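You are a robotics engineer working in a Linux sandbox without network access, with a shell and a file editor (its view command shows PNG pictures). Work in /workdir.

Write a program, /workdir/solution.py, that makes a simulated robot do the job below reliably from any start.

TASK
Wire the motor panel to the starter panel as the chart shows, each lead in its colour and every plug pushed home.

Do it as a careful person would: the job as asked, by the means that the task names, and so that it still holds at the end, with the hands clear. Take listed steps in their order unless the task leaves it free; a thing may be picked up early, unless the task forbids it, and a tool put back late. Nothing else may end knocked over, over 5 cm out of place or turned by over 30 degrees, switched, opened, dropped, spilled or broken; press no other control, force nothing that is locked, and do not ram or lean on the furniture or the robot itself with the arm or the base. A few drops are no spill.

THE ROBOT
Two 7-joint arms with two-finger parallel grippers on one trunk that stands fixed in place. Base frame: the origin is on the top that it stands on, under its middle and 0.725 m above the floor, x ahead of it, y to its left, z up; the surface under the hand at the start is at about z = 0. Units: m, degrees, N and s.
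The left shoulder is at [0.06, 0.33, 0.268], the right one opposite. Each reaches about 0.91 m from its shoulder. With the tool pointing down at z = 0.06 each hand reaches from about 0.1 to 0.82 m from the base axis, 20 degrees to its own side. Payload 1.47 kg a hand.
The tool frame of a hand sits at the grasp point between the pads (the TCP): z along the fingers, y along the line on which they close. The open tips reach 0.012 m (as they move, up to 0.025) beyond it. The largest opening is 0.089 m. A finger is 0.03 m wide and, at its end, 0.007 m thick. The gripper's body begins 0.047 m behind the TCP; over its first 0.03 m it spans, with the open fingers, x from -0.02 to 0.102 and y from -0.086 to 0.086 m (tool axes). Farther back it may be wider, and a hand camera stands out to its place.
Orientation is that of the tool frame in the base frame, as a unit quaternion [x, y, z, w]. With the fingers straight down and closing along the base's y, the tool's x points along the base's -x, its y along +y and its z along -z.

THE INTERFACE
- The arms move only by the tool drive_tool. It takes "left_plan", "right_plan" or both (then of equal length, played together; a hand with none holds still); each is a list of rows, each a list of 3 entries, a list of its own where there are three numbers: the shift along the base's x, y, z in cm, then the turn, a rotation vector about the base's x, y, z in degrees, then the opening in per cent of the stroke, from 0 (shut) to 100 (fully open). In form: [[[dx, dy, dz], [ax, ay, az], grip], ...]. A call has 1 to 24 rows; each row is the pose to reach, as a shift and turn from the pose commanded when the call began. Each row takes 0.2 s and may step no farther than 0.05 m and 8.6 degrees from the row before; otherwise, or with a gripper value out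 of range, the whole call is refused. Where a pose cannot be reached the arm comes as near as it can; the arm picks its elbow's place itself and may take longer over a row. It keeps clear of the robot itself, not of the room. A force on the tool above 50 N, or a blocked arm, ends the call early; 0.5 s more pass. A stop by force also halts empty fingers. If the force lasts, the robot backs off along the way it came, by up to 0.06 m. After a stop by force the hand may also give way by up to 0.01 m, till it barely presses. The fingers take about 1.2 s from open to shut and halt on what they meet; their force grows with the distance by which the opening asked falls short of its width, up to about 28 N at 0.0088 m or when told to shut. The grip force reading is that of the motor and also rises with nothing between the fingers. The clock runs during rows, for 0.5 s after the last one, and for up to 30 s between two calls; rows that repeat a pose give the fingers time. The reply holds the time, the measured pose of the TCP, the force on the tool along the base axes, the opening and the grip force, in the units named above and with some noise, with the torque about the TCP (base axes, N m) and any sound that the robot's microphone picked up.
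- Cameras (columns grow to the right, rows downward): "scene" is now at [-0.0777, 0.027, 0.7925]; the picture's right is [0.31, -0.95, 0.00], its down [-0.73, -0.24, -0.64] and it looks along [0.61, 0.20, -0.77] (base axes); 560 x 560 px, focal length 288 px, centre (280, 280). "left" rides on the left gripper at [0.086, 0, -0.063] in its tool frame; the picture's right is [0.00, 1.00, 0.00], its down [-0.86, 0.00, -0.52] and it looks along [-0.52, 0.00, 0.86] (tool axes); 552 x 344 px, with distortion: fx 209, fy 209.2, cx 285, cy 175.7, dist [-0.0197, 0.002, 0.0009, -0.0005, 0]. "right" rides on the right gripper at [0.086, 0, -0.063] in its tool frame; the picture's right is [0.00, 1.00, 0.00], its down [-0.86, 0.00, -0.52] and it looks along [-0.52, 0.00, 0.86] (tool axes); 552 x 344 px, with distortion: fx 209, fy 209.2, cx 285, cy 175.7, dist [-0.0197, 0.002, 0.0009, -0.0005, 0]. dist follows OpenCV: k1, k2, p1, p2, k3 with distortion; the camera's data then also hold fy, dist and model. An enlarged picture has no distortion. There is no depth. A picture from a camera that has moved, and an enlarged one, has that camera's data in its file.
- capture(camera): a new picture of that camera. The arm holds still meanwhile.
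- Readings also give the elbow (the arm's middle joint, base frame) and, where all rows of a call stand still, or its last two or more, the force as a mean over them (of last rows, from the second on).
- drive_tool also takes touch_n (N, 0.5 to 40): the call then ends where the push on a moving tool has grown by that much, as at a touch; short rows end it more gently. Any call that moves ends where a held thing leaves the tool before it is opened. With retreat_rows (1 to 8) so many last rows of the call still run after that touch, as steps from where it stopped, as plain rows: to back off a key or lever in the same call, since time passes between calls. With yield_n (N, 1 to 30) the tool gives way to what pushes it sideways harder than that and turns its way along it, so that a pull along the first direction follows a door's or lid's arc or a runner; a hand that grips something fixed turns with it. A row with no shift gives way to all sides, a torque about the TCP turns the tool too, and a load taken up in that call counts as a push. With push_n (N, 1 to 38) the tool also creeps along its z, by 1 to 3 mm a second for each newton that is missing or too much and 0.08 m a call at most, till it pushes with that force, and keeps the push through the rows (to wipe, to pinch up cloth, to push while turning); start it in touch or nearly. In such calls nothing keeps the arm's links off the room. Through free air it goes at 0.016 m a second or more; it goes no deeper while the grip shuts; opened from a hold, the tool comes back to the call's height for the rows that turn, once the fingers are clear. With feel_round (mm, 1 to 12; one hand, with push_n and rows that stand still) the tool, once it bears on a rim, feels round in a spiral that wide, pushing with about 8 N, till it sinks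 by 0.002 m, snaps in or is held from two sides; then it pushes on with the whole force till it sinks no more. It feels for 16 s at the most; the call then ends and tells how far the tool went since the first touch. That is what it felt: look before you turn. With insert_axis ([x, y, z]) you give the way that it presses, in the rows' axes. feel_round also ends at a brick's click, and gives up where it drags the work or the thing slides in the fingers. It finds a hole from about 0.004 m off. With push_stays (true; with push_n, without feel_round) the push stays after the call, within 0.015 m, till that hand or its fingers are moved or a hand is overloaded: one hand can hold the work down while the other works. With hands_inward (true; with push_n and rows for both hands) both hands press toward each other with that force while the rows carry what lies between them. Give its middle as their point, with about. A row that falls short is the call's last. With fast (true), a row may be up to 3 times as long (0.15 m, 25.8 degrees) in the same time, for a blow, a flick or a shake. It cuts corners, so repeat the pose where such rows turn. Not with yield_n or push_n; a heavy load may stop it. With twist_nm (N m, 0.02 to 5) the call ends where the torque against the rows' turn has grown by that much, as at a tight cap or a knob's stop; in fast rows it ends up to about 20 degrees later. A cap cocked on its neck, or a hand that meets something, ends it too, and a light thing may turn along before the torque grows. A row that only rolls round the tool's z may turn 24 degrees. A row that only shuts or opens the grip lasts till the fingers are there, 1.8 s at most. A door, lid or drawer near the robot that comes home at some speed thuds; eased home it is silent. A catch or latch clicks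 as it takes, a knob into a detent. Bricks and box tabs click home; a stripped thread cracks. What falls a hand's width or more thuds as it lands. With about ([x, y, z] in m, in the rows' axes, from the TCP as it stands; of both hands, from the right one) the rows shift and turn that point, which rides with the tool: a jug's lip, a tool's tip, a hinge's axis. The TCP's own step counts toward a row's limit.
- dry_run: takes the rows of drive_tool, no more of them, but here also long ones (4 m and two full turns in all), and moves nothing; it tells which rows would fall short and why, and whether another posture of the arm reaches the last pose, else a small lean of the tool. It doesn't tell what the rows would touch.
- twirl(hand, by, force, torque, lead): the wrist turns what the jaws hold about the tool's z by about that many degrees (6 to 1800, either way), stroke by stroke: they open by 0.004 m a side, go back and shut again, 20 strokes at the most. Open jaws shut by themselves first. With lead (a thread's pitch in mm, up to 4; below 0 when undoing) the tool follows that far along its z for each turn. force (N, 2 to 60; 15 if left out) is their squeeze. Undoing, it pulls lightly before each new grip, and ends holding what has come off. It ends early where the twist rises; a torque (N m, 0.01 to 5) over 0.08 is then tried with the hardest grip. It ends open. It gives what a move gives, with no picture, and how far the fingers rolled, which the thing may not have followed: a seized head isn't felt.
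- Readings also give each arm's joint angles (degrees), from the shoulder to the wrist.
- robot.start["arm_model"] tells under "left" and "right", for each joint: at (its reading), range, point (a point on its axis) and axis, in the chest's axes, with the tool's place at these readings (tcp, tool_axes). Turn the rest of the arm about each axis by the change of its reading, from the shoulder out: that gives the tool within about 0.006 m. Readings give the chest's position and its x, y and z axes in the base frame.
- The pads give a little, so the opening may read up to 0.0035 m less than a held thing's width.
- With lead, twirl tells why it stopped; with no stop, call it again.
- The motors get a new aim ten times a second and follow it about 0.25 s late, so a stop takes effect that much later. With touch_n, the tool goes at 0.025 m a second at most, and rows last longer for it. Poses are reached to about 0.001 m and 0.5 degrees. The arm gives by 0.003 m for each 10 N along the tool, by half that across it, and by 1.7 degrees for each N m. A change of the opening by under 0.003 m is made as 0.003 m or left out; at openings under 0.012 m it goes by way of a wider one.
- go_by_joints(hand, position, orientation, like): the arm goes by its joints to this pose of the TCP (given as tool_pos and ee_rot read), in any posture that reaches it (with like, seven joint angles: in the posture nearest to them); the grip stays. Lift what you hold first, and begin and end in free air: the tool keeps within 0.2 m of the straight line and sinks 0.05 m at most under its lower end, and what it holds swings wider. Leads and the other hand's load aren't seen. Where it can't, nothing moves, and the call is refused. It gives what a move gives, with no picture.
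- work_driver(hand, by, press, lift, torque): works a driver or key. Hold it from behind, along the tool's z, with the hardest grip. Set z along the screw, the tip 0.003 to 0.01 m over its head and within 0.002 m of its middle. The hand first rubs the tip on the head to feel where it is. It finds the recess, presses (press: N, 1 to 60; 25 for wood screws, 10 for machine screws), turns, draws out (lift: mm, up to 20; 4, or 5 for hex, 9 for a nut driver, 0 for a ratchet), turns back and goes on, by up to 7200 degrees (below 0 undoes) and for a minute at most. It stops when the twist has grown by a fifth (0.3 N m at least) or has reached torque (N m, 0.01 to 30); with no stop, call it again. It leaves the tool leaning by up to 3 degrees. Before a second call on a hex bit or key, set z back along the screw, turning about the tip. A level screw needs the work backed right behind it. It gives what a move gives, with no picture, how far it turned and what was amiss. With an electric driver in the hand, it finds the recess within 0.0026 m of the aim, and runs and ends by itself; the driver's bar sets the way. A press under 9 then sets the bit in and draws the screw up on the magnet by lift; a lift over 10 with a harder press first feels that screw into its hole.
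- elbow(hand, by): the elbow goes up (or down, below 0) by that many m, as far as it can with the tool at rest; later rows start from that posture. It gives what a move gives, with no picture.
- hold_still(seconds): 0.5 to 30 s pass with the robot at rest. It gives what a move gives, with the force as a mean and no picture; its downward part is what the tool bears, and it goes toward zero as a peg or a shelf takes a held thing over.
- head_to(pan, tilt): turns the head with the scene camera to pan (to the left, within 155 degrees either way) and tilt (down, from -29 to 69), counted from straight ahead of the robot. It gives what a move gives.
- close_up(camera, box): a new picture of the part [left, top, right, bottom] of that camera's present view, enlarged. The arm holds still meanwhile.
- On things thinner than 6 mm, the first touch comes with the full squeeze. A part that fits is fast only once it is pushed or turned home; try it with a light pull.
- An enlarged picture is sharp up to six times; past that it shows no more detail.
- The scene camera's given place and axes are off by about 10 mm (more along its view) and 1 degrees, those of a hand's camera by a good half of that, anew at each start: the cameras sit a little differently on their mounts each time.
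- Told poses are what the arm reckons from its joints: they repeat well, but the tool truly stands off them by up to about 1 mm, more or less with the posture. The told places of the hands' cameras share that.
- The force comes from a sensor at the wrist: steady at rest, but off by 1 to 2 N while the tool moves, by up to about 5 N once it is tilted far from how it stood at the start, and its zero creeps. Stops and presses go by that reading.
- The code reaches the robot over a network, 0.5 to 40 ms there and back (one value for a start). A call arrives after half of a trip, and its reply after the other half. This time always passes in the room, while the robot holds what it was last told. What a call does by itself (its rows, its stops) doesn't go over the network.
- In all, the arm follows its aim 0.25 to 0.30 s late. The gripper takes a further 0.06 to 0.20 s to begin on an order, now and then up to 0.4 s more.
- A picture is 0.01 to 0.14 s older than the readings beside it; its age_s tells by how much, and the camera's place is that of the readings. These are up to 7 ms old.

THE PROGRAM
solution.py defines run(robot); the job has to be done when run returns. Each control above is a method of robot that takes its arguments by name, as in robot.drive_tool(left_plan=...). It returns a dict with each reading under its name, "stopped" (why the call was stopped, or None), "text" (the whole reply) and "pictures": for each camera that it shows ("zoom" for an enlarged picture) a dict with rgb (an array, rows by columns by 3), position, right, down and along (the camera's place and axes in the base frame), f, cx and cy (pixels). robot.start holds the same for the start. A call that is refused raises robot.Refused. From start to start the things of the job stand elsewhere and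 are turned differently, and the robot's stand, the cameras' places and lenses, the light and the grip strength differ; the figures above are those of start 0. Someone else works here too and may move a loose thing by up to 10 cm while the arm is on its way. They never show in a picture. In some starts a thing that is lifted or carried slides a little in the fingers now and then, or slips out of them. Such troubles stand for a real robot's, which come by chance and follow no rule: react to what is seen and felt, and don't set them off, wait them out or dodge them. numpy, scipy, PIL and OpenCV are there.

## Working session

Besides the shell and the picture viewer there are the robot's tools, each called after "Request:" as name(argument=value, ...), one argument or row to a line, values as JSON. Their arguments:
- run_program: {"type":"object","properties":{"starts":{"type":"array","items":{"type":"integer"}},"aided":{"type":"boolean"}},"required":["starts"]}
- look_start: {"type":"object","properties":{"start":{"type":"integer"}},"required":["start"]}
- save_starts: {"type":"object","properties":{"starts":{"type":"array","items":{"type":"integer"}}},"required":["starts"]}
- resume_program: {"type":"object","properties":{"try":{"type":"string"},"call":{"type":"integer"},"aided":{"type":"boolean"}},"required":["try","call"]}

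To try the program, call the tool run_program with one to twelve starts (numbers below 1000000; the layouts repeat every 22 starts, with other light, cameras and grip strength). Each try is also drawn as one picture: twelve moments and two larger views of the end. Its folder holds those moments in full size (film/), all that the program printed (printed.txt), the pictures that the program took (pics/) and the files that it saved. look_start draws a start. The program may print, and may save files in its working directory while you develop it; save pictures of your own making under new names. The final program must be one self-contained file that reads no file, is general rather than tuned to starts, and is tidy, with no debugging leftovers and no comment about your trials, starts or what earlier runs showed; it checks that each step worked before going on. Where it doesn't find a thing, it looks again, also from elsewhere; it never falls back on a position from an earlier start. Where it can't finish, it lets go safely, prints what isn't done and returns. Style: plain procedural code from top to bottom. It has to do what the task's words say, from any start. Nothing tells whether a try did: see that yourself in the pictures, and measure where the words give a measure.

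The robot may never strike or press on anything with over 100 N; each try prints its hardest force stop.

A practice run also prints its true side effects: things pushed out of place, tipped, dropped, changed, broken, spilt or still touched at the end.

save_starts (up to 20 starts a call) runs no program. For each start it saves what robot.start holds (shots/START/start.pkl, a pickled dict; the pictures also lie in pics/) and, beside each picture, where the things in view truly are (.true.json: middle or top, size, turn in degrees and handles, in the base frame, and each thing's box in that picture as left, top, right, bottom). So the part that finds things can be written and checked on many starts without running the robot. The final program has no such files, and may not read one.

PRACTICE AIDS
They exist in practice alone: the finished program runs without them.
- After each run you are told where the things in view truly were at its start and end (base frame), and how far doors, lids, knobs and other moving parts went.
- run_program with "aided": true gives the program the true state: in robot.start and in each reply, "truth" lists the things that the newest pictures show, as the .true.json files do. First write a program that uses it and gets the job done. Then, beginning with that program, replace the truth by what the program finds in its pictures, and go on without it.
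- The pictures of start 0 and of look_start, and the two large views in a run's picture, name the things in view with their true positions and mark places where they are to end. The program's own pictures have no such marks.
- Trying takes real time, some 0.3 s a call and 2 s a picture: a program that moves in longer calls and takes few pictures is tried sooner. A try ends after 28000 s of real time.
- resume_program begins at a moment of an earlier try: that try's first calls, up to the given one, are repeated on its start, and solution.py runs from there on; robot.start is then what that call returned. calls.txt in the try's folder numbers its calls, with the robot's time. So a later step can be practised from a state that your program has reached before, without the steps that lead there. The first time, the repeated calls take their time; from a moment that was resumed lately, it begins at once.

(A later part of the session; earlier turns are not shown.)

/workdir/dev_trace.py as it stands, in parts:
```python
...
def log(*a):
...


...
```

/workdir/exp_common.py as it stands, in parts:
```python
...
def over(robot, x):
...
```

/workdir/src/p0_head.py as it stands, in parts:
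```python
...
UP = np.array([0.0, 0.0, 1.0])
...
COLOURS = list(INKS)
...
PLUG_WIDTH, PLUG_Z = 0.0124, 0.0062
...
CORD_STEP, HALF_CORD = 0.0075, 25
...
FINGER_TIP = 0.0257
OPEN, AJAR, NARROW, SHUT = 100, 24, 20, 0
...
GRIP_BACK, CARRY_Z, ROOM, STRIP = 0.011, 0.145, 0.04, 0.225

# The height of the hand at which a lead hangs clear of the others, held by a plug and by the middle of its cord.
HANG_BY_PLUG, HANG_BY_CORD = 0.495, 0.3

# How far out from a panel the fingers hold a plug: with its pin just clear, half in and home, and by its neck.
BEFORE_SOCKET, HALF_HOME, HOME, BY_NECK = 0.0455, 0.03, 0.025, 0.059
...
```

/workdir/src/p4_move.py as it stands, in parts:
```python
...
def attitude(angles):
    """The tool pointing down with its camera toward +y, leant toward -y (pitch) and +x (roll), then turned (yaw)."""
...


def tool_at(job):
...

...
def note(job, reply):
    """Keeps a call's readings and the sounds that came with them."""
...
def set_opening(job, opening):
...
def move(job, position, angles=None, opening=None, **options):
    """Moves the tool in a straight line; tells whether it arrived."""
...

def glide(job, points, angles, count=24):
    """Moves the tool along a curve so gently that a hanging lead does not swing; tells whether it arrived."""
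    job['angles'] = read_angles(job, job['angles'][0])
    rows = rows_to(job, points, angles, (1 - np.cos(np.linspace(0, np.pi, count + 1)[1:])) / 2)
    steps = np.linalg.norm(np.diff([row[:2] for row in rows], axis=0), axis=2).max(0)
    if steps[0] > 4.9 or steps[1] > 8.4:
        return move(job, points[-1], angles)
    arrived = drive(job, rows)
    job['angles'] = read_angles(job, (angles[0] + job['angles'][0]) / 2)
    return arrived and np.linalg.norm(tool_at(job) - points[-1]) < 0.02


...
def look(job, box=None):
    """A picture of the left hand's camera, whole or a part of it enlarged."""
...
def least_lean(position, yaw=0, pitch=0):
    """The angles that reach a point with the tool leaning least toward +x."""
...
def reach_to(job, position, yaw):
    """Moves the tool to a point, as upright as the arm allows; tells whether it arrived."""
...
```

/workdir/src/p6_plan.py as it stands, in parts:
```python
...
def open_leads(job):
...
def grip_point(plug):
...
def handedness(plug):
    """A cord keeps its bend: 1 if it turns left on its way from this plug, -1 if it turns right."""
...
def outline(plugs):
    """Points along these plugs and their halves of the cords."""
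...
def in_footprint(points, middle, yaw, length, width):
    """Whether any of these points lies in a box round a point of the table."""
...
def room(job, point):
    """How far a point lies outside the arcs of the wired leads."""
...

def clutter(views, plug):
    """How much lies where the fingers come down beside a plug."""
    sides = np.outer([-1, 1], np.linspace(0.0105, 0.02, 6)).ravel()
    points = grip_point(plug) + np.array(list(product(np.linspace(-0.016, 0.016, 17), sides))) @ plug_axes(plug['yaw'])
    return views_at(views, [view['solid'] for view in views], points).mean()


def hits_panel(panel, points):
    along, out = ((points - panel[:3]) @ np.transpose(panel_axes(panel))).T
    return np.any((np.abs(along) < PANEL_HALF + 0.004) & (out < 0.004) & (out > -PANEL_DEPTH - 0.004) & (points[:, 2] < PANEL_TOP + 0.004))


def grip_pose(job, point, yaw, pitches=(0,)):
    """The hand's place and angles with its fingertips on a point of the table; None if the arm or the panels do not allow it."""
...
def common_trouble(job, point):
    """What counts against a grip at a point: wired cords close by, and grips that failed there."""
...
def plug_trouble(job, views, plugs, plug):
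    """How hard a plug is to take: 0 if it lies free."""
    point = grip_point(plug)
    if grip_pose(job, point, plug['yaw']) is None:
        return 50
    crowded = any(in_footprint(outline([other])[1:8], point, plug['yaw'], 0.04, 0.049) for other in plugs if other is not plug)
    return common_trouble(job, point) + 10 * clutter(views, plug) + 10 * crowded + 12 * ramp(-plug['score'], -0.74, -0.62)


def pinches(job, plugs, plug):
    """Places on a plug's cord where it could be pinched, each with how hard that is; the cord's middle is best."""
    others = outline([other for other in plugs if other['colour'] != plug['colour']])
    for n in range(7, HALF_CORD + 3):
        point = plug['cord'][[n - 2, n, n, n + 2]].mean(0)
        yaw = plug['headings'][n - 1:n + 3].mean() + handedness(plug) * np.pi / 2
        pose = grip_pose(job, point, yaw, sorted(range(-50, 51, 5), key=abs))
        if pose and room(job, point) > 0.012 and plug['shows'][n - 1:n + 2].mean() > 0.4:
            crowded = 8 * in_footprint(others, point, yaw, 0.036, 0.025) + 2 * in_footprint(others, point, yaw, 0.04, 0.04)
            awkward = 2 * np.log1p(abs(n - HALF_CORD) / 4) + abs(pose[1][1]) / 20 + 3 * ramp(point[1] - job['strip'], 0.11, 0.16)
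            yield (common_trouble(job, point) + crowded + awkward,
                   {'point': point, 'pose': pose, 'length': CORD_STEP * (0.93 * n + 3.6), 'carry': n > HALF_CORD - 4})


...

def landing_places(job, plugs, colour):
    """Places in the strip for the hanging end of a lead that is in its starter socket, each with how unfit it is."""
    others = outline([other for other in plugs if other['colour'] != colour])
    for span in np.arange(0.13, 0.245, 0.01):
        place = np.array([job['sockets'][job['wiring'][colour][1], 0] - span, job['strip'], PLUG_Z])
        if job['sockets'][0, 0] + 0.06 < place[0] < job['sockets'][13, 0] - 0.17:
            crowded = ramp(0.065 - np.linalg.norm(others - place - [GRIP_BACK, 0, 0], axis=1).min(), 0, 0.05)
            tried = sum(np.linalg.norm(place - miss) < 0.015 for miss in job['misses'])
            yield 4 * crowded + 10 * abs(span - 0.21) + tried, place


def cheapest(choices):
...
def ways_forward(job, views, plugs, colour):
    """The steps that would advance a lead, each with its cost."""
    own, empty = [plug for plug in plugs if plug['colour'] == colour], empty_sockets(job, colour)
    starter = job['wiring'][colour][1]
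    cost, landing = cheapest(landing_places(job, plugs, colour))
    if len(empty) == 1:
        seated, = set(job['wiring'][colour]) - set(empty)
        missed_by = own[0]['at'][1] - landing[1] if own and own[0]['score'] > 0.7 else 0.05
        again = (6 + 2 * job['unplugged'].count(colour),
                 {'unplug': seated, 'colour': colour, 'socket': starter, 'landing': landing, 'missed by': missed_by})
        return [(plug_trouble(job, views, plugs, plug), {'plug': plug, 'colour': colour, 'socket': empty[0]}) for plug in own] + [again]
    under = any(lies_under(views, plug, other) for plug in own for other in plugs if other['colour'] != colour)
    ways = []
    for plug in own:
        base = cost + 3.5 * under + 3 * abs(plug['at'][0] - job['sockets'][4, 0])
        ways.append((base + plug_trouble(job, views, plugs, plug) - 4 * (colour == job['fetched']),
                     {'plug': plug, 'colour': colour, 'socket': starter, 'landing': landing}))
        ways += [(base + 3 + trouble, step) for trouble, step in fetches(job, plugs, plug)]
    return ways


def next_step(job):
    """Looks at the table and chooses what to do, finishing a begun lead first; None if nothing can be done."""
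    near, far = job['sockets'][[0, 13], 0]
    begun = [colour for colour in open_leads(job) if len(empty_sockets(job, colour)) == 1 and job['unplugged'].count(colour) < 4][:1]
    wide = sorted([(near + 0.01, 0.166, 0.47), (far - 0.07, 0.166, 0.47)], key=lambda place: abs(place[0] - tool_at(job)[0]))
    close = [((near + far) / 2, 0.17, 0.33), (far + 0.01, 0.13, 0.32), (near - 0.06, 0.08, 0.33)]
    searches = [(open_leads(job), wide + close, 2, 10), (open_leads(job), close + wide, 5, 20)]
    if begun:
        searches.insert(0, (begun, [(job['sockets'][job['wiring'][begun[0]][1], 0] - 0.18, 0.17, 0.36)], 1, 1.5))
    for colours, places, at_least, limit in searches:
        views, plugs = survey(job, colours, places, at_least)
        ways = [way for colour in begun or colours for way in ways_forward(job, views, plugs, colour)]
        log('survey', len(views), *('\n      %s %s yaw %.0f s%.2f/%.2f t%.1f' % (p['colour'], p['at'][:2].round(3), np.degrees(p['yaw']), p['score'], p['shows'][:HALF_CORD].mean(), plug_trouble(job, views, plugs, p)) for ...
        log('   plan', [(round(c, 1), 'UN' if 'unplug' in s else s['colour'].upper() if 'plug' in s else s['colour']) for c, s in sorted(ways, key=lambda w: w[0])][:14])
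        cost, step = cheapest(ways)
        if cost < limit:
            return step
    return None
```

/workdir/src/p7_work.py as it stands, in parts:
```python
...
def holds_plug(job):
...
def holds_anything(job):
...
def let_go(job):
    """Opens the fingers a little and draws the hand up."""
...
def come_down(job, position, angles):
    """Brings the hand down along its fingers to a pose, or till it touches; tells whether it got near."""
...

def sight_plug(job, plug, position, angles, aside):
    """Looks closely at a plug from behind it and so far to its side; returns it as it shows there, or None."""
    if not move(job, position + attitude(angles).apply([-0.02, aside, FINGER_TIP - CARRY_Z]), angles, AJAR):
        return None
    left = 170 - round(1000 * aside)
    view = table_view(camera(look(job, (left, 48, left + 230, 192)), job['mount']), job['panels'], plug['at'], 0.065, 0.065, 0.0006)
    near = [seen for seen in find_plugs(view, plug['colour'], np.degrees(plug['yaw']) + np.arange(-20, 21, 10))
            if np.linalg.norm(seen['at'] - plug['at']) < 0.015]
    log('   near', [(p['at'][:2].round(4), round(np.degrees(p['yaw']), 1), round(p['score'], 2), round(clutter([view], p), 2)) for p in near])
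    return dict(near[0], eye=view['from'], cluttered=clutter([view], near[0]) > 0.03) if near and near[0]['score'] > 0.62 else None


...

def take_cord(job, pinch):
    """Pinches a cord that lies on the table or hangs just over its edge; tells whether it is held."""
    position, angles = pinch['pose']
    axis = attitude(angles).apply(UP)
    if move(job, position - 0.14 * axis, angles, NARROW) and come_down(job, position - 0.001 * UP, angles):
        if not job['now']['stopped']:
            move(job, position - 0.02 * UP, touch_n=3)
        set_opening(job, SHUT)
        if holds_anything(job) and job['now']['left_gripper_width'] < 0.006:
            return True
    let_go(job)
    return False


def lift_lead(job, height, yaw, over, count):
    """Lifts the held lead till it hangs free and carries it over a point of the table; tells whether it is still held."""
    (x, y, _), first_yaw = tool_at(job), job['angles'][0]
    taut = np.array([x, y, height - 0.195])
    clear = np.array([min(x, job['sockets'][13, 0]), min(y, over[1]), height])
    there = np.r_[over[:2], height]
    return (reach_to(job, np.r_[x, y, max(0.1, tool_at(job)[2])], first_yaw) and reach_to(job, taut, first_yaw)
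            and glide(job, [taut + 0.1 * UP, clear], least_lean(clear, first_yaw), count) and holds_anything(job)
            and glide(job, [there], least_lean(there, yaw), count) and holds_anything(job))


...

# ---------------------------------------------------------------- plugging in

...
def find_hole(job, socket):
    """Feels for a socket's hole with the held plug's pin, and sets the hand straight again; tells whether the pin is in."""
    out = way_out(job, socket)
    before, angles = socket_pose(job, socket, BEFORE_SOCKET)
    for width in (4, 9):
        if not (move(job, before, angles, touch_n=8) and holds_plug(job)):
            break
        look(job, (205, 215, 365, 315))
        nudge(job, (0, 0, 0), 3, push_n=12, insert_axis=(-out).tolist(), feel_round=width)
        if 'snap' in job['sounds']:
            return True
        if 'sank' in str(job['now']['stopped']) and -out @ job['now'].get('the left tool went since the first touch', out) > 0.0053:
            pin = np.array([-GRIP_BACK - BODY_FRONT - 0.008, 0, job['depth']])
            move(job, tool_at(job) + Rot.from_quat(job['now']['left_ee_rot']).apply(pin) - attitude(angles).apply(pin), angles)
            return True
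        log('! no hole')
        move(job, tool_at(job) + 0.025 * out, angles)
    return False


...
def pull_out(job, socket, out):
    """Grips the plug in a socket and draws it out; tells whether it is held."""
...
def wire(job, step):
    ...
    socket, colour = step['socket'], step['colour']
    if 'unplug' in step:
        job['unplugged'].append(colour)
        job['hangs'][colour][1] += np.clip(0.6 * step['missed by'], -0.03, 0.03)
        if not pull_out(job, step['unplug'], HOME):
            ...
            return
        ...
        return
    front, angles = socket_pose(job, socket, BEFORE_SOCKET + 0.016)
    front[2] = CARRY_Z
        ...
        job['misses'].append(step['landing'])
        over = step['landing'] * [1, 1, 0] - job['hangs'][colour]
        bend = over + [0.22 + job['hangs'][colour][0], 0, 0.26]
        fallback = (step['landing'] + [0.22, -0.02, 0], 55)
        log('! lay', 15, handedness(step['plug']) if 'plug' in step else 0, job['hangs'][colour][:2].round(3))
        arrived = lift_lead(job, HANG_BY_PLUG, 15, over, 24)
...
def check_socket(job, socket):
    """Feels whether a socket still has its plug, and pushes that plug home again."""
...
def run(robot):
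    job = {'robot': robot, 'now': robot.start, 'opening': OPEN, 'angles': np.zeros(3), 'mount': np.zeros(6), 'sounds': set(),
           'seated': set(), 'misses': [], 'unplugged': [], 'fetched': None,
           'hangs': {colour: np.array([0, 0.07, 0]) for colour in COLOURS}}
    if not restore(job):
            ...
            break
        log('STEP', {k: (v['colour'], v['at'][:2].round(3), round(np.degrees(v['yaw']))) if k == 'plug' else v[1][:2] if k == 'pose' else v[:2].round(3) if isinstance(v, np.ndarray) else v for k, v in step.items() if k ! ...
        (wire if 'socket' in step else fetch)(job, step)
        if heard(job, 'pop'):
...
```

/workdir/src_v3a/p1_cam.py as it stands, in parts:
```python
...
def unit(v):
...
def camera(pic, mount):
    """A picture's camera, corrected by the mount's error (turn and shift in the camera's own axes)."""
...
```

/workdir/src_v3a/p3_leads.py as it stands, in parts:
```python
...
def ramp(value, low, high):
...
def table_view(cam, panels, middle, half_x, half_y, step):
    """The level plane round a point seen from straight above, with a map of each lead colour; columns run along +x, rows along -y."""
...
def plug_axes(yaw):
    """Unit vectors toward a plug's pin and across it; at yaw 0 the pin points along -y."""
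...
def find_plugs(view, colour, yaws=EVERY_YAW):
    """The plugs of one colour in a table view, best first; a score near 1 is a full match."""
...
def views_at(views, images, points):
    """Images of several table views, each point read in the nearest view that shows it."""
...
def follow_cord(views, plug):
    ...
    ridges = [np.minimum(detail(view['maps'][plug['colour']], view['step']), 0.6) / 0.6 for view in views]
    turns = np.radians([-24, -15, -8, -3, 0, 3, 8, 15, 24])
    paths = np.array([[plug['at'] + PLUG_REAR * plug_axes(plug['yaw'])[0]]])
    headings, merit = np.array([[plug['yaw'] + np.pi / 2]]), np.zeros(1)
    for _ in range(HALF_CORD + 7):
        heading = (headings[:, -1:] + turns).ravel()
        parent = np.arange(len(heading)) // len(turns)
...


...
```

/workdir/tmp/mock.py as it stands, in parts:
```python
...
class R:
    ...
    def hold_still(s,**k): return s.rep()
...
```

View /workdir/tmp/a.png

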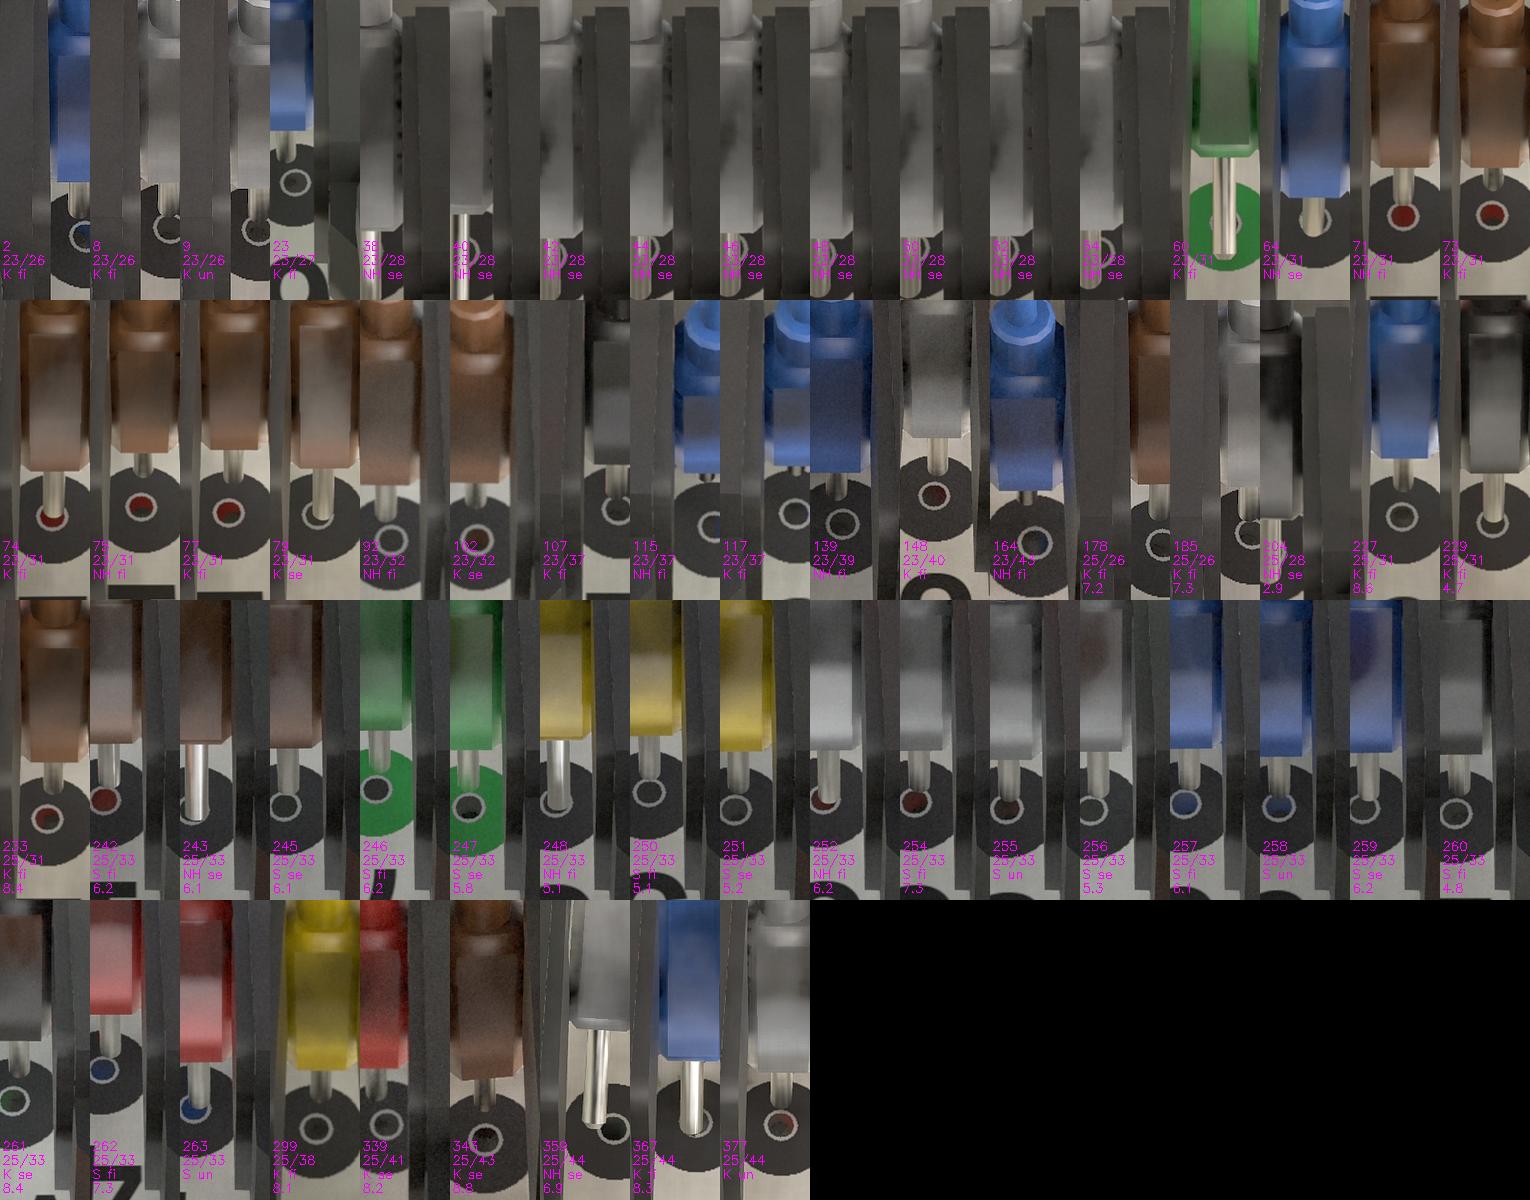

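```bash
cd /workdir/tmp; python lg.py 025 39:1182:1256 33:1241:1290 | grep -v "^ plan" | cut -c1-190 | sed -E 's/ J \[.*//'; python vt.py 025_start33 4 0.7 920 962 994 1076 1154 1195-1290 1409 1512 1560
```

```text
== 39:1182:1256
 1182.9 [0.2753, 0.1756, 0.3861] [ -0. -16. -0.] F [0.1, 0.4, -0.4] w 0.0888
survey 2
 black [0.698 0.285] yaw -3 s0.82/0.83 t13.0
 black [0.675 0.29 ] yaw 9 s0.78/0.79 t10.2
STEP {'plug': ('black', array([0.675, 0.29 ]), 9), 'socket': 12, 'landing': array([0.529, 0.3 ])}
 1186.5 [0.5672, 0.2654, 0.145] [ 9. -0. -0.] F [0.2, 0.5, -0.5] w 0.0216
 near [(array([0.6745, 0.2906]), 10.0, 0.63, 0.14)]
 1188.5 [0.6764, 0.2813, 0.145] [ 8. 0. -0.] F [0.3, 0.7, -0.8] w 0.0216
 near [(array([0.6733, 0.2996]), 8.5, 0.63, 0.01)]
 stereo 5.5 3
 1190.3 [0.6715, 0.3097, 0.1005] [ 9. -0. 0.] F [0.3, 0.4, -0.5] w 0.0216
 1191.4 [0.6714, 0.3106, 0.0509] [ 9. -0. 0.] F [0.1, 0.3, -0.2] w 0.0216
 1192.9 [0.6715, 0.3102, 0.0275] [ 9. -0. 0.] F [0.2, 0.4, -0.3] w 0.0216
 1194.0 [0.6715, 0.3109, 0.0276] [ 8. 0. -0.] F [0.1, 0.3, -0.1] w 0.0125
! lay 15 -1 [0.02 0.07]
 1195.1 [0.6717, 0.3101, 0.1001] [8. 0. 0.] F [0.0, 0.5, -0.2] w 0.0125
 1197.6 [0.6715, 0.3115, 0.2986] [ 9. -0. -0.] F [0.2, 0.5, -0.4] w 0.0125
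 1203.7 [0.6714, 0.2304, 0.4956] [ 8. 4. 25.] F [0.2, 0.7, -0.7] w 0.0125
 1209.1 [0.5088, 0.2308, 0.4955] [15. -0. 0.] F [0.2, 0.4, -0.7] w 0.0125
 1225.6 [0.5089, 0.2306, 0.4955] [15. -0. 0.] F [0.4, 0.3, -0.6] w 0.0125
 1231.0 [0.7494, 0.2299, 0.2593] [15. 3. 10.] F [0.3, 0.4, -0.8] w 0.0125
 1232.5 [0.6999, 0.1364, 0.1457] [-0. 0. -0.] F [0.2, 0.6, -0.3] w 0.0125
 1233.5 [0.6993, 0.1277, 0.0909] [-0. -0. -0.] F [0.8, 0.2, -0.5] w 0.0125
 1235.1 [0.7003, 0.1246, 0.0739] [ 0. -0. -0.] F [0.0, 0.4, 0.1] w 0.0125 ["TOUCH]
! not inserted
 1236.2 [0.7001, 0.1249, 0.1465] [ 0. -0. -0.] F [0.5, 0.5, -0.2] w 0.0125
 1238.3 [0.7497, 0.2801, 0.1447] [55. -0. 0.] F [-0.2, 0.8, 0.0] w 0.0125
 1239.3 [0.7484, 0.2804, 0.1037] [55. -0. 0.] F [0.2, 0.4, -0.3] w 0.0125
 1240.2 [0.7501, 0.2804, 0.0577] [55. 0. -0.] F [0.0, 0.5, -0.2] w 0.0125
 1241.8 [0.7499, 0.2805, 0.0326] [55. -0. 0.] F [0.5, 0.5, -0.5] w 0.0125
 1242.8 [0.7498, 0.2805, 0.0323] [55. -0. 0.] F [0.3, 0.4, -0.1] w 0.0216
 1244.3 [0.7493, 0.2804, 0.0577] [55. -0. 0.] F [0.2, 0.3, -0.4] w 0.0216
 1246.3 [0.7498, 0.2797, 0.1438] [55. -0. 0.] F [0.3, 0.5, 0.0] w 0.0216
 1249.4 [0.6845, 0.1767, 0.3901] [ 0. -16. 15.] F [0.3, 0.4, -0.2] w 0.0888
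 1254.0 [0.2761, 0.1755, 0.3853] [ -0. -16. -0.] F [0.3, 0.3, -0.4] w 0.0888
survey 2
 black [0.529 0.238] yaw -60 s0.75/0.95 t12.8
 black [0.761 0.269] yaw 67 s0.67/0.96 t10.2
STEP {'point': array([0.714, 0.287]), 'pose': (-106.24999999999994, 0), 'carry': False, 'colour': 'black', 'origin': array([0.529, 0.238]), 'place': array([0.529, 0.288])}
== 33:1241:1290
 1241.2 [0.2765, 0.1769, 0.3863] [ 0. -16. 0.] F [-0.1, 0.2, 0.5] w 0.0889
survey 2
 black [0.825 0.164] yaw 15 s0.88/1.00 t50.0
 black [0.771 0.15 ] yaw 15 s0.83/1.00 t50.0
 red [0.545 0.285] yaw 0 s0.73/0.81 t8.6
 red [0.549 0.394] yaw 170 s0.62/0.44 t12.1
STEP {'plug': ('red', array([0.545, 0.285]), 0), 'socket': 10, 'landing': array([0.464, 0.3 ])}
 1246.0 [0.4361, 0.2753, 0.1451] [-0. -0. -1.] F [0.2, 0.8, 0.0] w 0.0209
 near [(array([0.5466, 0.2862]), 3.0, 0.67, 0.43)]
 1248.8 [0.5432, 0.2764, 0.1456] [-0. 0. 0.] F [0.4, 0.2, -0.4] w 0.0209
 near [(array([0.5466, 0.2856]), 1.5, 0.79, 0.41)]
 stereo 6.3 3
 1251.3 [0.5469, 0.296, 0.1025] [2. 0. 0.] F [-0.2, 0.3, -0.1] w 0.0209
 1252.3 [0.5466, 0.2969, 0.0541] [ 2. -0. -0.] F [0.1, -0.3, 0.0] w 0.0209
 1253.9 [0.5464, 0.2965, 0.0376] [ 1. 0. -0.] F [0.3, 0.2, 0.7] w 0.0209 ["TOUCH]
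 1255.1 [0.5465, 0.2965, 0.0375] [ 1. -0. -0.] F [0.5, 0.2, -0.1] w 0.0
 1257.3 [0.5469, 0.2958, 0.0376] [ 1. -0. -0.] F [0.5, -1.3, 1.8] w 0.0209
 1258.1 [0.5471, 0.2961, 0.0375] [ 1. 0. -0.] F [-0.9, -1.8, 9.9] w 0.0211
 1259.0 [0.5449, 0.2971, 0.0379] [ 2. -0. -0.] F [0.5, 0.1, 0.2] w 0.0136 ['stopped in row 1 (left hand): the force on the tool passed its limit at 50 N (the readings are from after the stop
! lay 15 1 [-0.02 0.07]
 1260.0 [0.545, 0.2964, 0.0997] [1. 0. 0.] F [0.6, 0.5, 0.4] w 0.0
 1261.7 [0.5451, 0.2977, 0.3] [ 1. -0. -0.] F [0.0, -0.1, 0.0] w 0.0
 1267.2 [0.5448, 0.2293, 0.495] [2. 0. 5.] F [0.4, 0.1, -0.2] w 0.0
! not inserted
 1268.0 [0.5448, 0.2295, 0.495] [2. 0. 5.] F [0.4, 0.1, -0.1] w 0.0
 1270.5 [0.6842, 0.2808, 0.1455] [55. -0. -0.] F [0.1, 0.1, 0.1] w 0.0
 1271.5 [0.6831, 0.2801, 0.1042] [55. 0. -0.] F [-0.2, -0.1, -0.1] w 0.0
 1272.5 [0.6835, 0.2807, 0.0567] [55. 0. 0.] F [0.4, -0.2, 0.3] w 0.0
 1274.1 [0.6841, 0.2792, 0.033] [55. -0. 0.] F [0.4, 0.0, -0.4] w 0.0
 1275.3 [0.6841, 0.2793, 0.033] [55. -0. 0.] F [0.6, -0.1, -0.3] w 0.0209
 1276.9 [0.6838, 0.2798, 0.0585] [55. 0. -0.] F [0.1, 0.1, 0.1] w 0.0209
 1278.1 [0.6837, 0.2793, 0.1446] [55. -0. 0.] F [0.3, 0.1, -0.5] w 0.0209
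! posture -60.7
 1279.9 [0.5993, 0.2507, 0.3302] [55. 0. 0.] F [0.4, 0.5, 0.2] w 0.0884
 1281.9 [0.6004, 0.2507, 0.3304] [-0. 0. -0.] F [0.7, -0.2, -0.1] w 0.0884
 1283.5 [0.6872, 0.1759, 0.3886] [ 0. -16. 15.] F [0.5, -0.4, 0.0] w 0.0884
 1289.0 [0.2772, 0.175, 0.3851] [ -0. -16. 0.] F [0.6, -0.1, 0.5] w 0.0884
survey 2
 black [0.825 0.165] yaw 15 s0.86/1.00 t50.0
 black [0.771 0.153] yaw 15 s0.77/1.00 t50.0
 red [0.531 0.281] yaw -13 s0.87/0.82 t16.4
 red [0.554 0.287] yaw 5 s0.86/0.78 t13.7
STEP {'point': array([0.752, 0.35 ]), 'pose': (-81.25, 0), 'carry': True, 'colour': 'black', 'origin': array([0.771, 0.153]), 'place': array([0.702, 0.288])}
```

View /workdir/tmp/a.png

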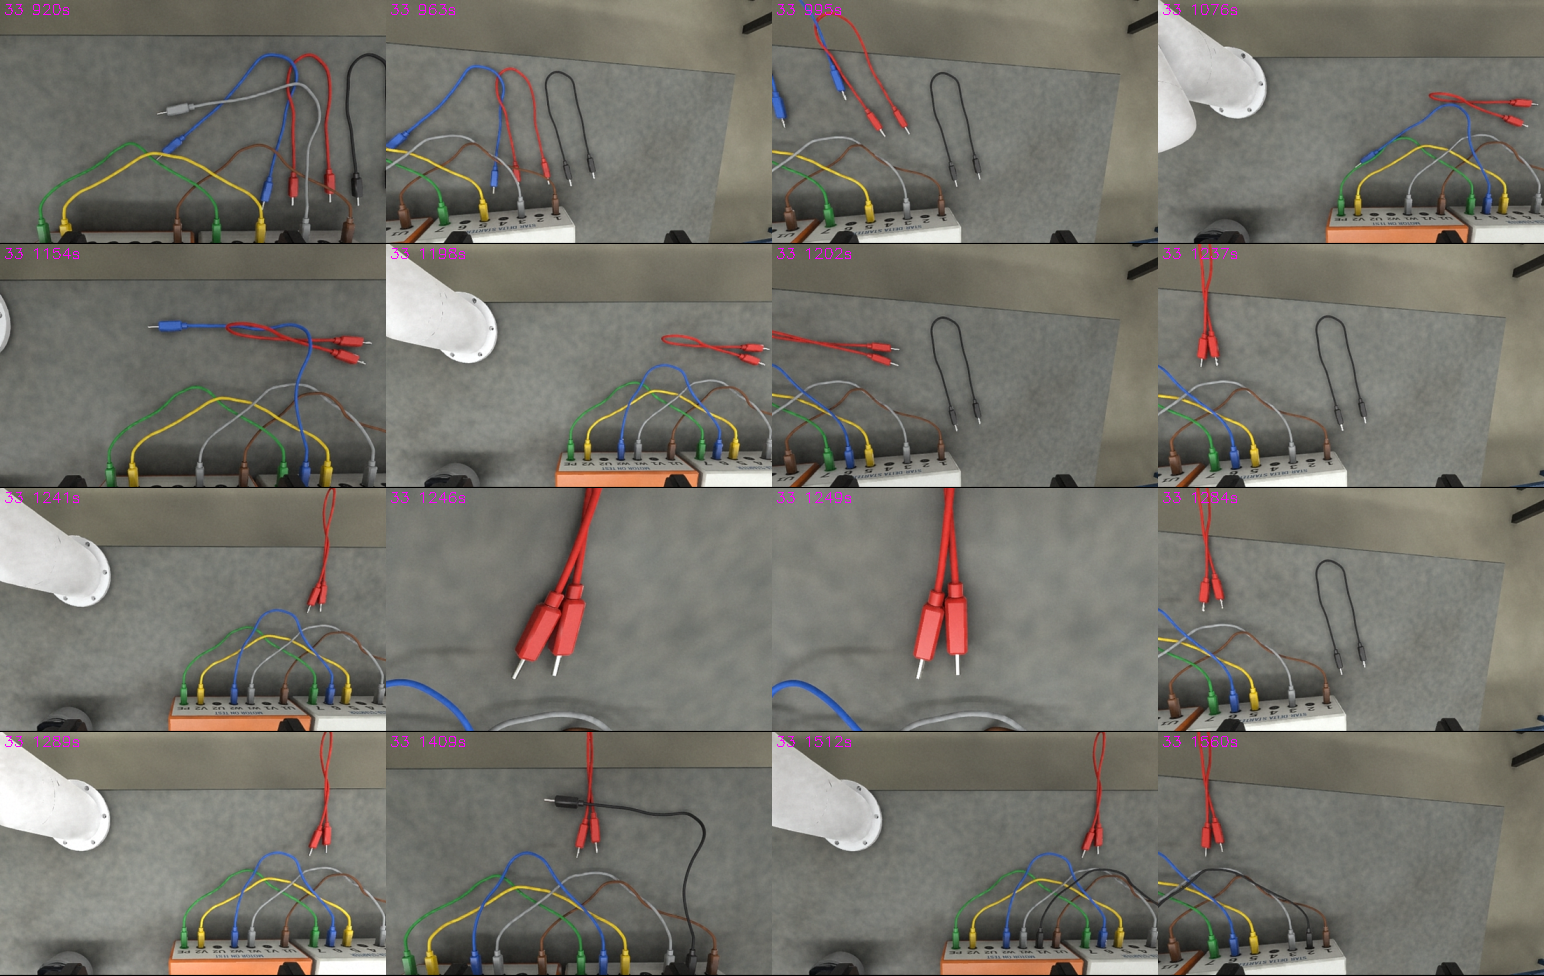

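```bash
cd /workdir; cp -r src src_v4; python - <<'E'
import re
def sub(s,a,b):
    assert s.count(a)==1,(s.count(a),a)
    return s.replace(a,b)
def between(s,a,b,new):
    i=s.index(a); j=s.index(b,i); return s[:i]+new+s[j:]

p='src/p0_head.py'; s=open(p).read()
s=sub(s,'''# The height of the hand at which a lead hangs clear of the others, held by a plug and by the middle of its cord.
HANG_BY_PLUG, HANG_BY_CORD = 0.495, 0.3
''','''# The height of the hand at which a lead that is held by a plug hangs clear of the others, and where its other plug
# then comes to lie, seen from the hand, if the cord bends left (1) or right (-1).
HANG_Z, LANDS_AT = 0.495, {1: (-0.02, 0.037, 0), -1: (0.02, 0.07, 0)}
''')
open(p,'w').write(s)

p='src/p3_leads.py'; s=open(p).read()
s=sub(s,'''    turns = np.radians([-24, -15, -8, -3, 0, 3, 8, 15, 24])
''','')
s=sub(s,'''    for _ in range(HALF_CORD + 7):
        heading''','''    for n in range(HALF_CORD + 7):
        turns = np.radians([-24, -15, -8, -3, 0, 3, 8, 15, 24]) * (2.5 if n < 2 else 1)
        heading''')
open(p,'w').write(s)

p='src/p6_plan.py'; s=open(p).read()
s=between(s,'def clutter(','def hits_panel','''def clutter(views, plug):
    """How much lies where the fingers come down beside a plug, on its one side and on its other."""
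    sides = np.outer([-1, 1], np.linspace(0.0105, 0.02, 6)).ravel()
    points = grip_point(plug) + np.array(list(product(np.linspace(-0.016, 0.016, 17), sides))) @ plug_axes(plug['yaw'])
    return views_at(views, [view['solid'] for view in views], points).reshape(17, 2, 6).mean((0, 2))


''')
s=sub(s,"10 * clutter(views, plug) + 10 * crowded","10 * clutter(views, plug).mean() + 6 * crowded")
s=between(s,'def pinches(','def landing_places','''def pinches(job, others, plug):
    """Places on a plug's cord where it could be pinched, each with how hard that is; the cord's middle is best."""
    for n in range(7, HALF_CORD + 3, 2):
        point = plug['cord'][[n - 2, n, n, n + 2]].mean(0)
        yaw = plug['headings'][n - 1:n + 3].mean() + handedness(plug) * np.pi / 2
        pose = grip_pose(job, point, yaw, sorted(range(-50, 51, 5), key=abs))
        if pose and room(job, point) > 0.012 and plug['shows'][n - 1:n + 2].mean() > 0.4:
            crowded = 8 * in_footprint(others, point, yaw, 0.036, 0.025) + 2 * in_footprint(others, point, yaw, 0.04, 0.04)
            awkward = 2 * np.log1p(abs(n - HALF_CORD) / 4) + abs(pose[1][1]) / 20 + 3 * ramp(point[1] - job['strip'], 0.11, 0.16)
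            yield common_trouble(job, point) + crowded + awkward, n, {'point': point, 'pose': pose}


def span(steps):
    """How far a plug's middle lies from a pinch so many steps along its cord, when that is pulled."""
    return CORD_STEP * (0.93 * steps + 3.6)


def towed(point, length, path):
    """The track of a plug that is towed along a path on a cord of this length."""
    track = [point]
    for pull in ndimage.zoom(path, (4, 1), order=1):
        track.append(pull + (track[-1] - pull) * min(1, length / np.linalg.norm(track[-1] - pull)))
    return np.array(track)


def drags(job, plugs, plug):
    """Ways to drag a plug into the strip by its cord, with their costs: the pinch goes round the plug till it is in line, then
    straight on. Other leads should not be crossed, and the lead's other plug must not come near the table's edge."""
    others = outline([other for other in plugs if other['colour'] != plug['colour']])
    twins = [other['at'] for other in plugs if other['colour'] == plug['colour'] and other is not plug]
    in_easy_reach = job['sockets'][[3, 11], 0]
    places = {np.clip(plug['at'][0] + shift, *in_easy_reach) for shift in (-0.1, -0.05, 0, 0.05, 0.1)}
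    for (trouble, n, pinch), x in product(pinches(job, others, plug), places):
        place = np.array([x, job['strip'] - 0.012, PLUG_Z])
        if np.linalg.norm(place - plug['at']) < 0.03:
            continue
        slack, way = pinch['point'] - plug['at'], unit(place - plug['at'])
        swing = np.arctan2(np.cross(slack, way)[2], slack @ way)
        turns = np.r_[np.linspace(0, swing, 2 + int(abs(swing) / 0.5)), swing]
        path = plug['at'] + Rot.from_rotvec(np.outer(turns, UP)).apply(slack)
        path[-1] = place + (span(n) - 0.012 * abs(way[0])) * way
        tracks = np.array([towed(plug['at'], span(n), path), *(towed(twin, span(2 * HALF_CORD - n), path) for twin in twins)])
        nearest = np.linalg.norm(tracks[:, -1, None] - others, axis=2).min()
        crossed = np.linalg.norm(tracks[:, :, None] - others, axis=3).min(2) < 0.015
        trouble += 2 * abs(swing) + 2 * ramp(-nearest, -0.07, -0.03) + 3 * (crossed[:, -8:].any() and not crossed[:, 0].any())
        trouble += 40 * ramp(tracks[:, -1, 1].max() - job['strip'], 0.02, 0.06) + 40 * (room(job, path[-1]) < 0.02)
        yield trouble, dict(pinch, colour=plug['colour'], path=path, turns=turns)


''')
s=sub(s,'''    for span in np.arange(0.13, 0.245, 0.01):
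        place = np.array([job['sockets'][job['wiring'][colour][1], 0] - span, job['strip'], PLUG_Z])''','''    for back in np.arange(0.13, 0.245, 0.01):
        place = np.array([job['sockets'][job['wiring'][colour][1], 0] - back, job['strip'], PLUG_Z])''')
s=sub(s,"10 * abs(span - 0.21)","10 * abs(back - 0.21)")
s=sub(s,"if own and own[0]['score'] > 0.7 else 0.05","if own and own[0]['score'] > 0.7 else 0.02")
s=between(s,"    ways = []\n    for plug in own:","def next_step",'''    cost += 3.5 * under + 40 * (job['arcs'][colour][:, 1].max() / 1000 - job['strip'] + 0.09)
    ways = []
    for plug in own:
        base = cost + 3 * abs(plug['at'][0] - job['sockets'][4, 0])
        ways.append((base + plug_trouble(job, views, plugs, plug) + 1.5 * (handedness(plug) < 0) - 4 * (job['dragged'][-1:] == [colour]),
                     {'plug': plug, 'colour': colour, 'socket': starter, 'landing': landing}))
        trouble, step = cheapest(drags(job, plugs, plug))
        ways.append((base + 3 + trouble + 2 * job['dragged'].count(colour), step))
    return ways


''')
s=sub(s,"wide + close, 2, 10), (open_leads(job), close + wide, 5, 20)]","wide + close, 2, 11), (open_leads(job), close + wide, 5, 35)]")
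s=sub(s,"for c, s in sorted(ways, key=lambda w: w[0])][:14])","for c, s in sorted(ways, key=lambda w: w[0]) if s][:14])")
open(p,'w').write(s)

p='src/p7_work.py'; s=open(p).read()
s=between(s,'def sight_plug(','def take_cord','''def sight_plug(job, plug):
    """Looks closely at a plug from just behind it; returns it as it shows there, or None."""
    position, angles = grip_pose(job, grip_point(plug), plug['yaw'])
    if not move(job, position + attitude(angles).apply([-0.02, 0, FINGER_TIP - CARRY_Z]), angles, AJAR):
        return None
    view = table_view(camera(look(job, (170, 48, 400, 192)), job['mount']), job['panels'], plug['at'], 0.065, 0.065, 0.0006)
    near = [seen for seen in find_plugs(view, plug['colour'], np.degrees(plug['yaw']) + np.arange(-20, 21, 10))
            if np.linalg.norm(seen['at'] - plug['at']) < 0.015 and seen['score'] > 0.62]
    log('   near', [(p['at'][:2].round(4), round(np.degrees(p['yaw']), 1), round(p['score'], 2), clutter([view], p).round(2)) for p in near])
    return dict(near[0], clutter=clutter([view], near[0])) if near else None


def pull_aside(job, plug):
    """Takes a crowded plug by its pin, where there is room for a finger, and draws it toward its freer side."""
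    along, across = plug_axes(plug['yaw'])
    aside = across * np.sign(plug['clutter'][0] - plug['clutter'][1])
    pose = grip_pose(job, plug['at'] + 0.029 * along + 0.0075 * aside, plug['yaw'])
    log('! aside')
    if pose and (plug['at'] + 0.04 * aside)[1] < job['strip'] + 0.05 and come_down(job, pose[0] + 0.002 * UP, job['angles']):
        set_opening(job, SHUT)
        move(job, tool_at(job) + 0.035 * aside + 0.002 * UP, touch_n=8)


def take_plug(job, plug):
    """Looks closely at a plug and grips it, above any cord beside it; tells whether it is held. Notes how deep in the fingers it sits."""
    seen = sight_plug(job, plug)
    if not seen:
        return False
    angles, cluttered = job['angles'] + [np.degrees(np.arcsin(np.sin(seen['yaw'] - plug['yaw']))), 0, 0], seen['clutter'].max() > 0.06
    for approach, height in zip((come_down, move), (0.005, 0.007) if cluttered else (0.0018, 0.006)):
        position = np.r_[grip_point(seen)[:2], FINGER_TIP + height]
        if not approach(job, position, angles) or tool_at(job)[2] > position[2] + 0.0045:
            break
        set_opening(job, SHUT)
        if holds_plug(job) and not (cluttered and job['now']['left_gripper_width'] > 0.0138):
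            job['depth'] = tool_at(job)[2] - PLUG_Z
            return True
        set_opening(job, AJAR)
    if cluttered:
        pull_aside(job, seen)
    let_go(job)
    return False


''')
s=between(s,'def lift_lead(','# ---------------------------------------------------------------- plugging in','''def drag(job, step):
    """Takes a lead by its cord and drags it along a path, with the fingers just above the other leads."""
    job['misses'].append(step['point'])
    if not take_cord(job, step):
        return
    job['dragged'].append(step['colour'])
    yaw, pitch, _ = job['angles']
    lifted = tool_at(job) * [1, 1, 0] - step['point'] + (step['pose'][0][2] + 0.03) * UP
    for point, turn in zip(step['path'], step['turns']):
        move(job, point + lifted, least_lean(point + lifted, np.clip(yaw + np.degrees(turn), -255, 70), pitch))
    move(job, tool_at(job) - 0.025 * UP, touch_n=3)
    let_go(job)


def hang_lead(job, over):
    """Lifts the held lead till it hangs free over a point of the table, and lets it come to rest; tells whether it is still held."""
    (x, y, _), yaw = tool_at(job), job['angles'][0]
    taut = np.array([x, y, HANG_Z - 0.195])
    clear = np.array([min(x, job['sockets'][13, 0]), min(y, over[1]), HANG_Z])
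    there = np.r_[over[:2], HANG_Z]
    if not (reach_to(job, np.r_[x, y, max(0.1, tool_at(job)[2])], yaw) and holds_anything(job) and reach_to(job, taut, yaw)
            and glide(job, [taut + 0.1 * UP, clear], least_lean(clear, yaw)) and holds_anything(job)
            and glide(job, [there], least_lean(there, 15)) and holds_anything(job)):
        return False
    note(job, job['robot'].hold_still(seconds=16))
    look(job, (165, 0, 405, 150))
    return holds_anything(job)


def put_down(job, place, yaw):
    """Lets go of what may be held just over this place, high enough that a plug which has turned in the fingers does not kink its cord."""
    if holds_anything(job):
        reach_to(job, np.r_[tool_at(job)[:2], max(CARRY_Z, tool_at(job)[2])], job['angles'][0])
        reach_to(job, np.r_[place[:2], CARRY_Z], yaw)
        move(job, np.r_[place[:2], FINGER_TIP + 0.03], touch_n=2)
    let_go(job)


''')
s=sub(s,'''        if not (move(job, before, angles, touch_n=8) and holds_plug(job)):
            break''','''        move(job, before, angles, touch_n=8)
        if not holds_plug(job):
            break''')
s=between(s,"        job['hangs'][colour][1] += ","    front, angles = socket_pose",'''        job['lands at'][colour][1] = np.clip(job['lands at'][colour][1] + np.clip(0.5 * step['missed by'], -0.025, 0.025), 0.015, 0.085)
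        if not pull_out(job, step['unplug'], HOME):
            check_socket(job, step['unplug'])
            return
        move(job, tool_at(job) + [0, 0.05, 0.08])
    elif not take_plug(job, step['plug']):
        job['misses'].append(grip_point(step['plug']))
        return
    elif 'landing' in step:
        job['lands at'][colour] = np.array(LANDS_AT[handedness(step['plug'])])
''')
s=between(s,"        over = step['landing'] * [1, 1, 0]","    else:\n        fallback",'''        over = step['landing'] * [1, 1, 0] - job['lands at'][colour]
        bend = np.array([step['landing'][0] + 0.22, over[1], 0.26])
        fallback = (step['landing'] + [0.22, -0.02, 0], 55)
        log('! lay', 15, handedness(step['plug']) if 'plug' in step else 0, job['lands at'][colour][:2].round(3))
        arrived = hang_lead(job, over) and glide(job, [over + 0.38 * UP, bend], least_lean(bend, 15)) and move(job, front, angles)
''')
s=sub(s,''''unplugged': [], 'fetched': None,
           'hangs': {colour: np.array([0, 0.07, 0]) for colour in COLOURS}}''',''''unplugged': [], 'dragged': [], 'lands at': {}}''')
s=sub(s,"else fetch)(job, step)","else drag)(job, step)")
s=sub(s,"else v[:2].round(3) if isinstance(v, np.ndarray) else v for k, v in step.items() if k != 'length' and","else v[-1][:2].round(3) if k == 'path' else round(np.degrees(v[-1])) if k == 'turns' else v[:2].round(3) if isinstance(v, np.ndarray) else v for k, v in step.items() if")
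open(p,'w').write(s)
E
sed -i 's/^def glide(job, points, angles, count=24):/def glide(job, points, angles):/; s/np.linspace(0, np.pi, count + 1)\[1:\]/np.linspace(0, np.pi, 25)[1:]/' src/p4_move.py
./build.sh; cat tmp/mock.py | head -50; cat tmp/steps.py
```

```text
1201 solution.py
import lib, json, random, sys, os, time
from lib import *
os.chdir('/workdir/tmp')
g={}; exec(open('/workdir/solution.py').read(),g)
g['keep']=lambda job: None
s=int(sys.argv[2]) if len(sys.argv)>2 else 11
P=pics_of(f'015_start{s}'); m,p=cal_of(f'015_start{s}')
W={'brown': (6, 13), 'black': (5, 12), 'grey': (4, 11), 'red': (2, 10), 'yellow': (1, 9), 'blue': (3, 8), 'green': (0, 7)}
class R:
    class Refused(Exception): pass
    def __init__(s):
        s.p=np.array([.5,.2,.25]); s.r=attitude((0,0,0)); s.w=.08; s.t=0; s.start=s.rep(); s.start['right_tool_pos']=[.4,0,.3]
    def rep(s,text='',stop=None):
        return {'left_tool_pos':s.p.tolist(),'left_ee_rot':s.r.as_quat().tolist(),'left_gripper_width':s.w,'left_contact_force':[0,random.choice([0,5]),0],'clock':s.t,'text':text,'heard':text[7:],'the left tool went since the first touch':[0,random.choice([-.003,-.01,-.01]),0],'stopped':stop,'left_joint angles':[0]*7}
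    def drive_tool(s,left_plan=None,right_plan=None,**k):
        json.dumps([left_plan,right_plan,k])
        if left_plan is None: return s.rep()
        assert 1<=len(left_plan)<=24
        a,b=np.zeros(3),Rot.identity()
        for row in left_plan:
            r=Rot.from_rotvec(row[1],degrees=True)
            assert np.linalg.norm(row[0]-a)<=5 and np.degrees((r*b.inv()).magnitude())<=8.6
            a,b=np.array(row[0]),r
        s.p=s.p+a/100; s.r=b*s.r; s.t+=.2*len(left_plan)+.5
        s.w=row[2]*.00089 if row[2] else (s.w if s.w<.014 and random.random()>.01 else random.choice([.0124]*8+[0,.0135,.003,.003,.003]))
        if 'push_n' in k:
            s.p=s.p+[0,-random.choice([.005,.012,.012]),0]; s.r=Rot.from_rotvec([.04,0,0])*s.r
            return s.rep(random.choice(['heard: snap']+['']*6),stop='it sank' if 'feel_round' in k else None)
        return s.rep(random.choice(['']*200+['heard: pop']),stop='x' if random.random()<.02 else None)
    def go_by_joints(s,**k): json.dumps(k); return s.rep()
    def capture(s,**k): return {'pictures':{'left':P[0]}}
    def close_up(s,**k): json.dumps(k); return {'pictures':{'zoom':P[-1-(s.p[0]<.5)]}}
    def hold_still(s,**k): return s.rep()
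def prep(job):
    job.update(mount=m,panels=p,wiring=W,angles=np.zeros(3)); job['strip']=.3; job['sockets']=np.vstack([panel_sockets(x) for x in p]); job['arcs']={c:cord_arc(*job['sockets'][list(q)]) for c,q in W.items()}
    return True
g['find_panels']=g['measure_panels']=g['read_wiring']=prep
osv=g['survey']; cache={}
def sv(job,colours,places,at_least):
    if 'a' not in cache: cache['a']=osv(job,COLOURS,[(.27,.166,.47),(.66,.166,.47)],2)
    return cache['a'][0],[q for q in cache['a'][1] if q['colour'] in colours]
g['survey']=sv
ofp=g['find_plugs']
g['STEPS']=30
for seed in range(int(sys.argv[1])):
    random.seed(seed); t=time.time(); g['run'](R()); print(time.time()-t)
import sys,re,glob
# one line per step with its notable events
for run in sys.argv[1:]:
    L=open(glob.glob(f'/workdir/runs/{run}')[0]+'/log.txt').read().split('\n'); print('==',run)
    cur=None; t=0; n=0
    for i,l in enumerate(L):
        m=re.match(r'\s+([\d.]+) \[',l)
        if m: t=float(m.group(1))
        if l.startswith('STEP'):
            if cur: print(cur)
            n+=1; cur='%d L%d t%d '%(n,i+1,t)+re.sub(r"array|[{}()'\[\]]|, 0.0062|plug|  +",'',l[5:]).replace(': ',' ').replace('0.','.').replace(', ',',')
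        elif cur:
            if l.startswith('survey') and not l.startswith('survey 2') and not l.startswith('survey 1'): cur+=' |sv'+l[7]
            if 'near []' in l: cur+=' NOTSEEN'
            if l.startswith('   dry'): cur+=' dry'
            if l.startswith('!'): cur+=' '+l
            for k,v in (('snap','S'),('pop','POP'),('thud','THUD'),('left the tool','SLIP'),('above 50','F50'),('blocked','BLOCK'),('changed by as much','t'),('in row 3 (left hand): it sank','f'),('gave up','GAVEUP')):
                if m and k in l: cur+=' '+v
            if m and 'stopped' in l and not any(k in l for k in ('left the tool','changed by as much','it sank')): cur+=' <'+l[l.index('stopped')+28:][:28]+'>'
    print(cur)
```

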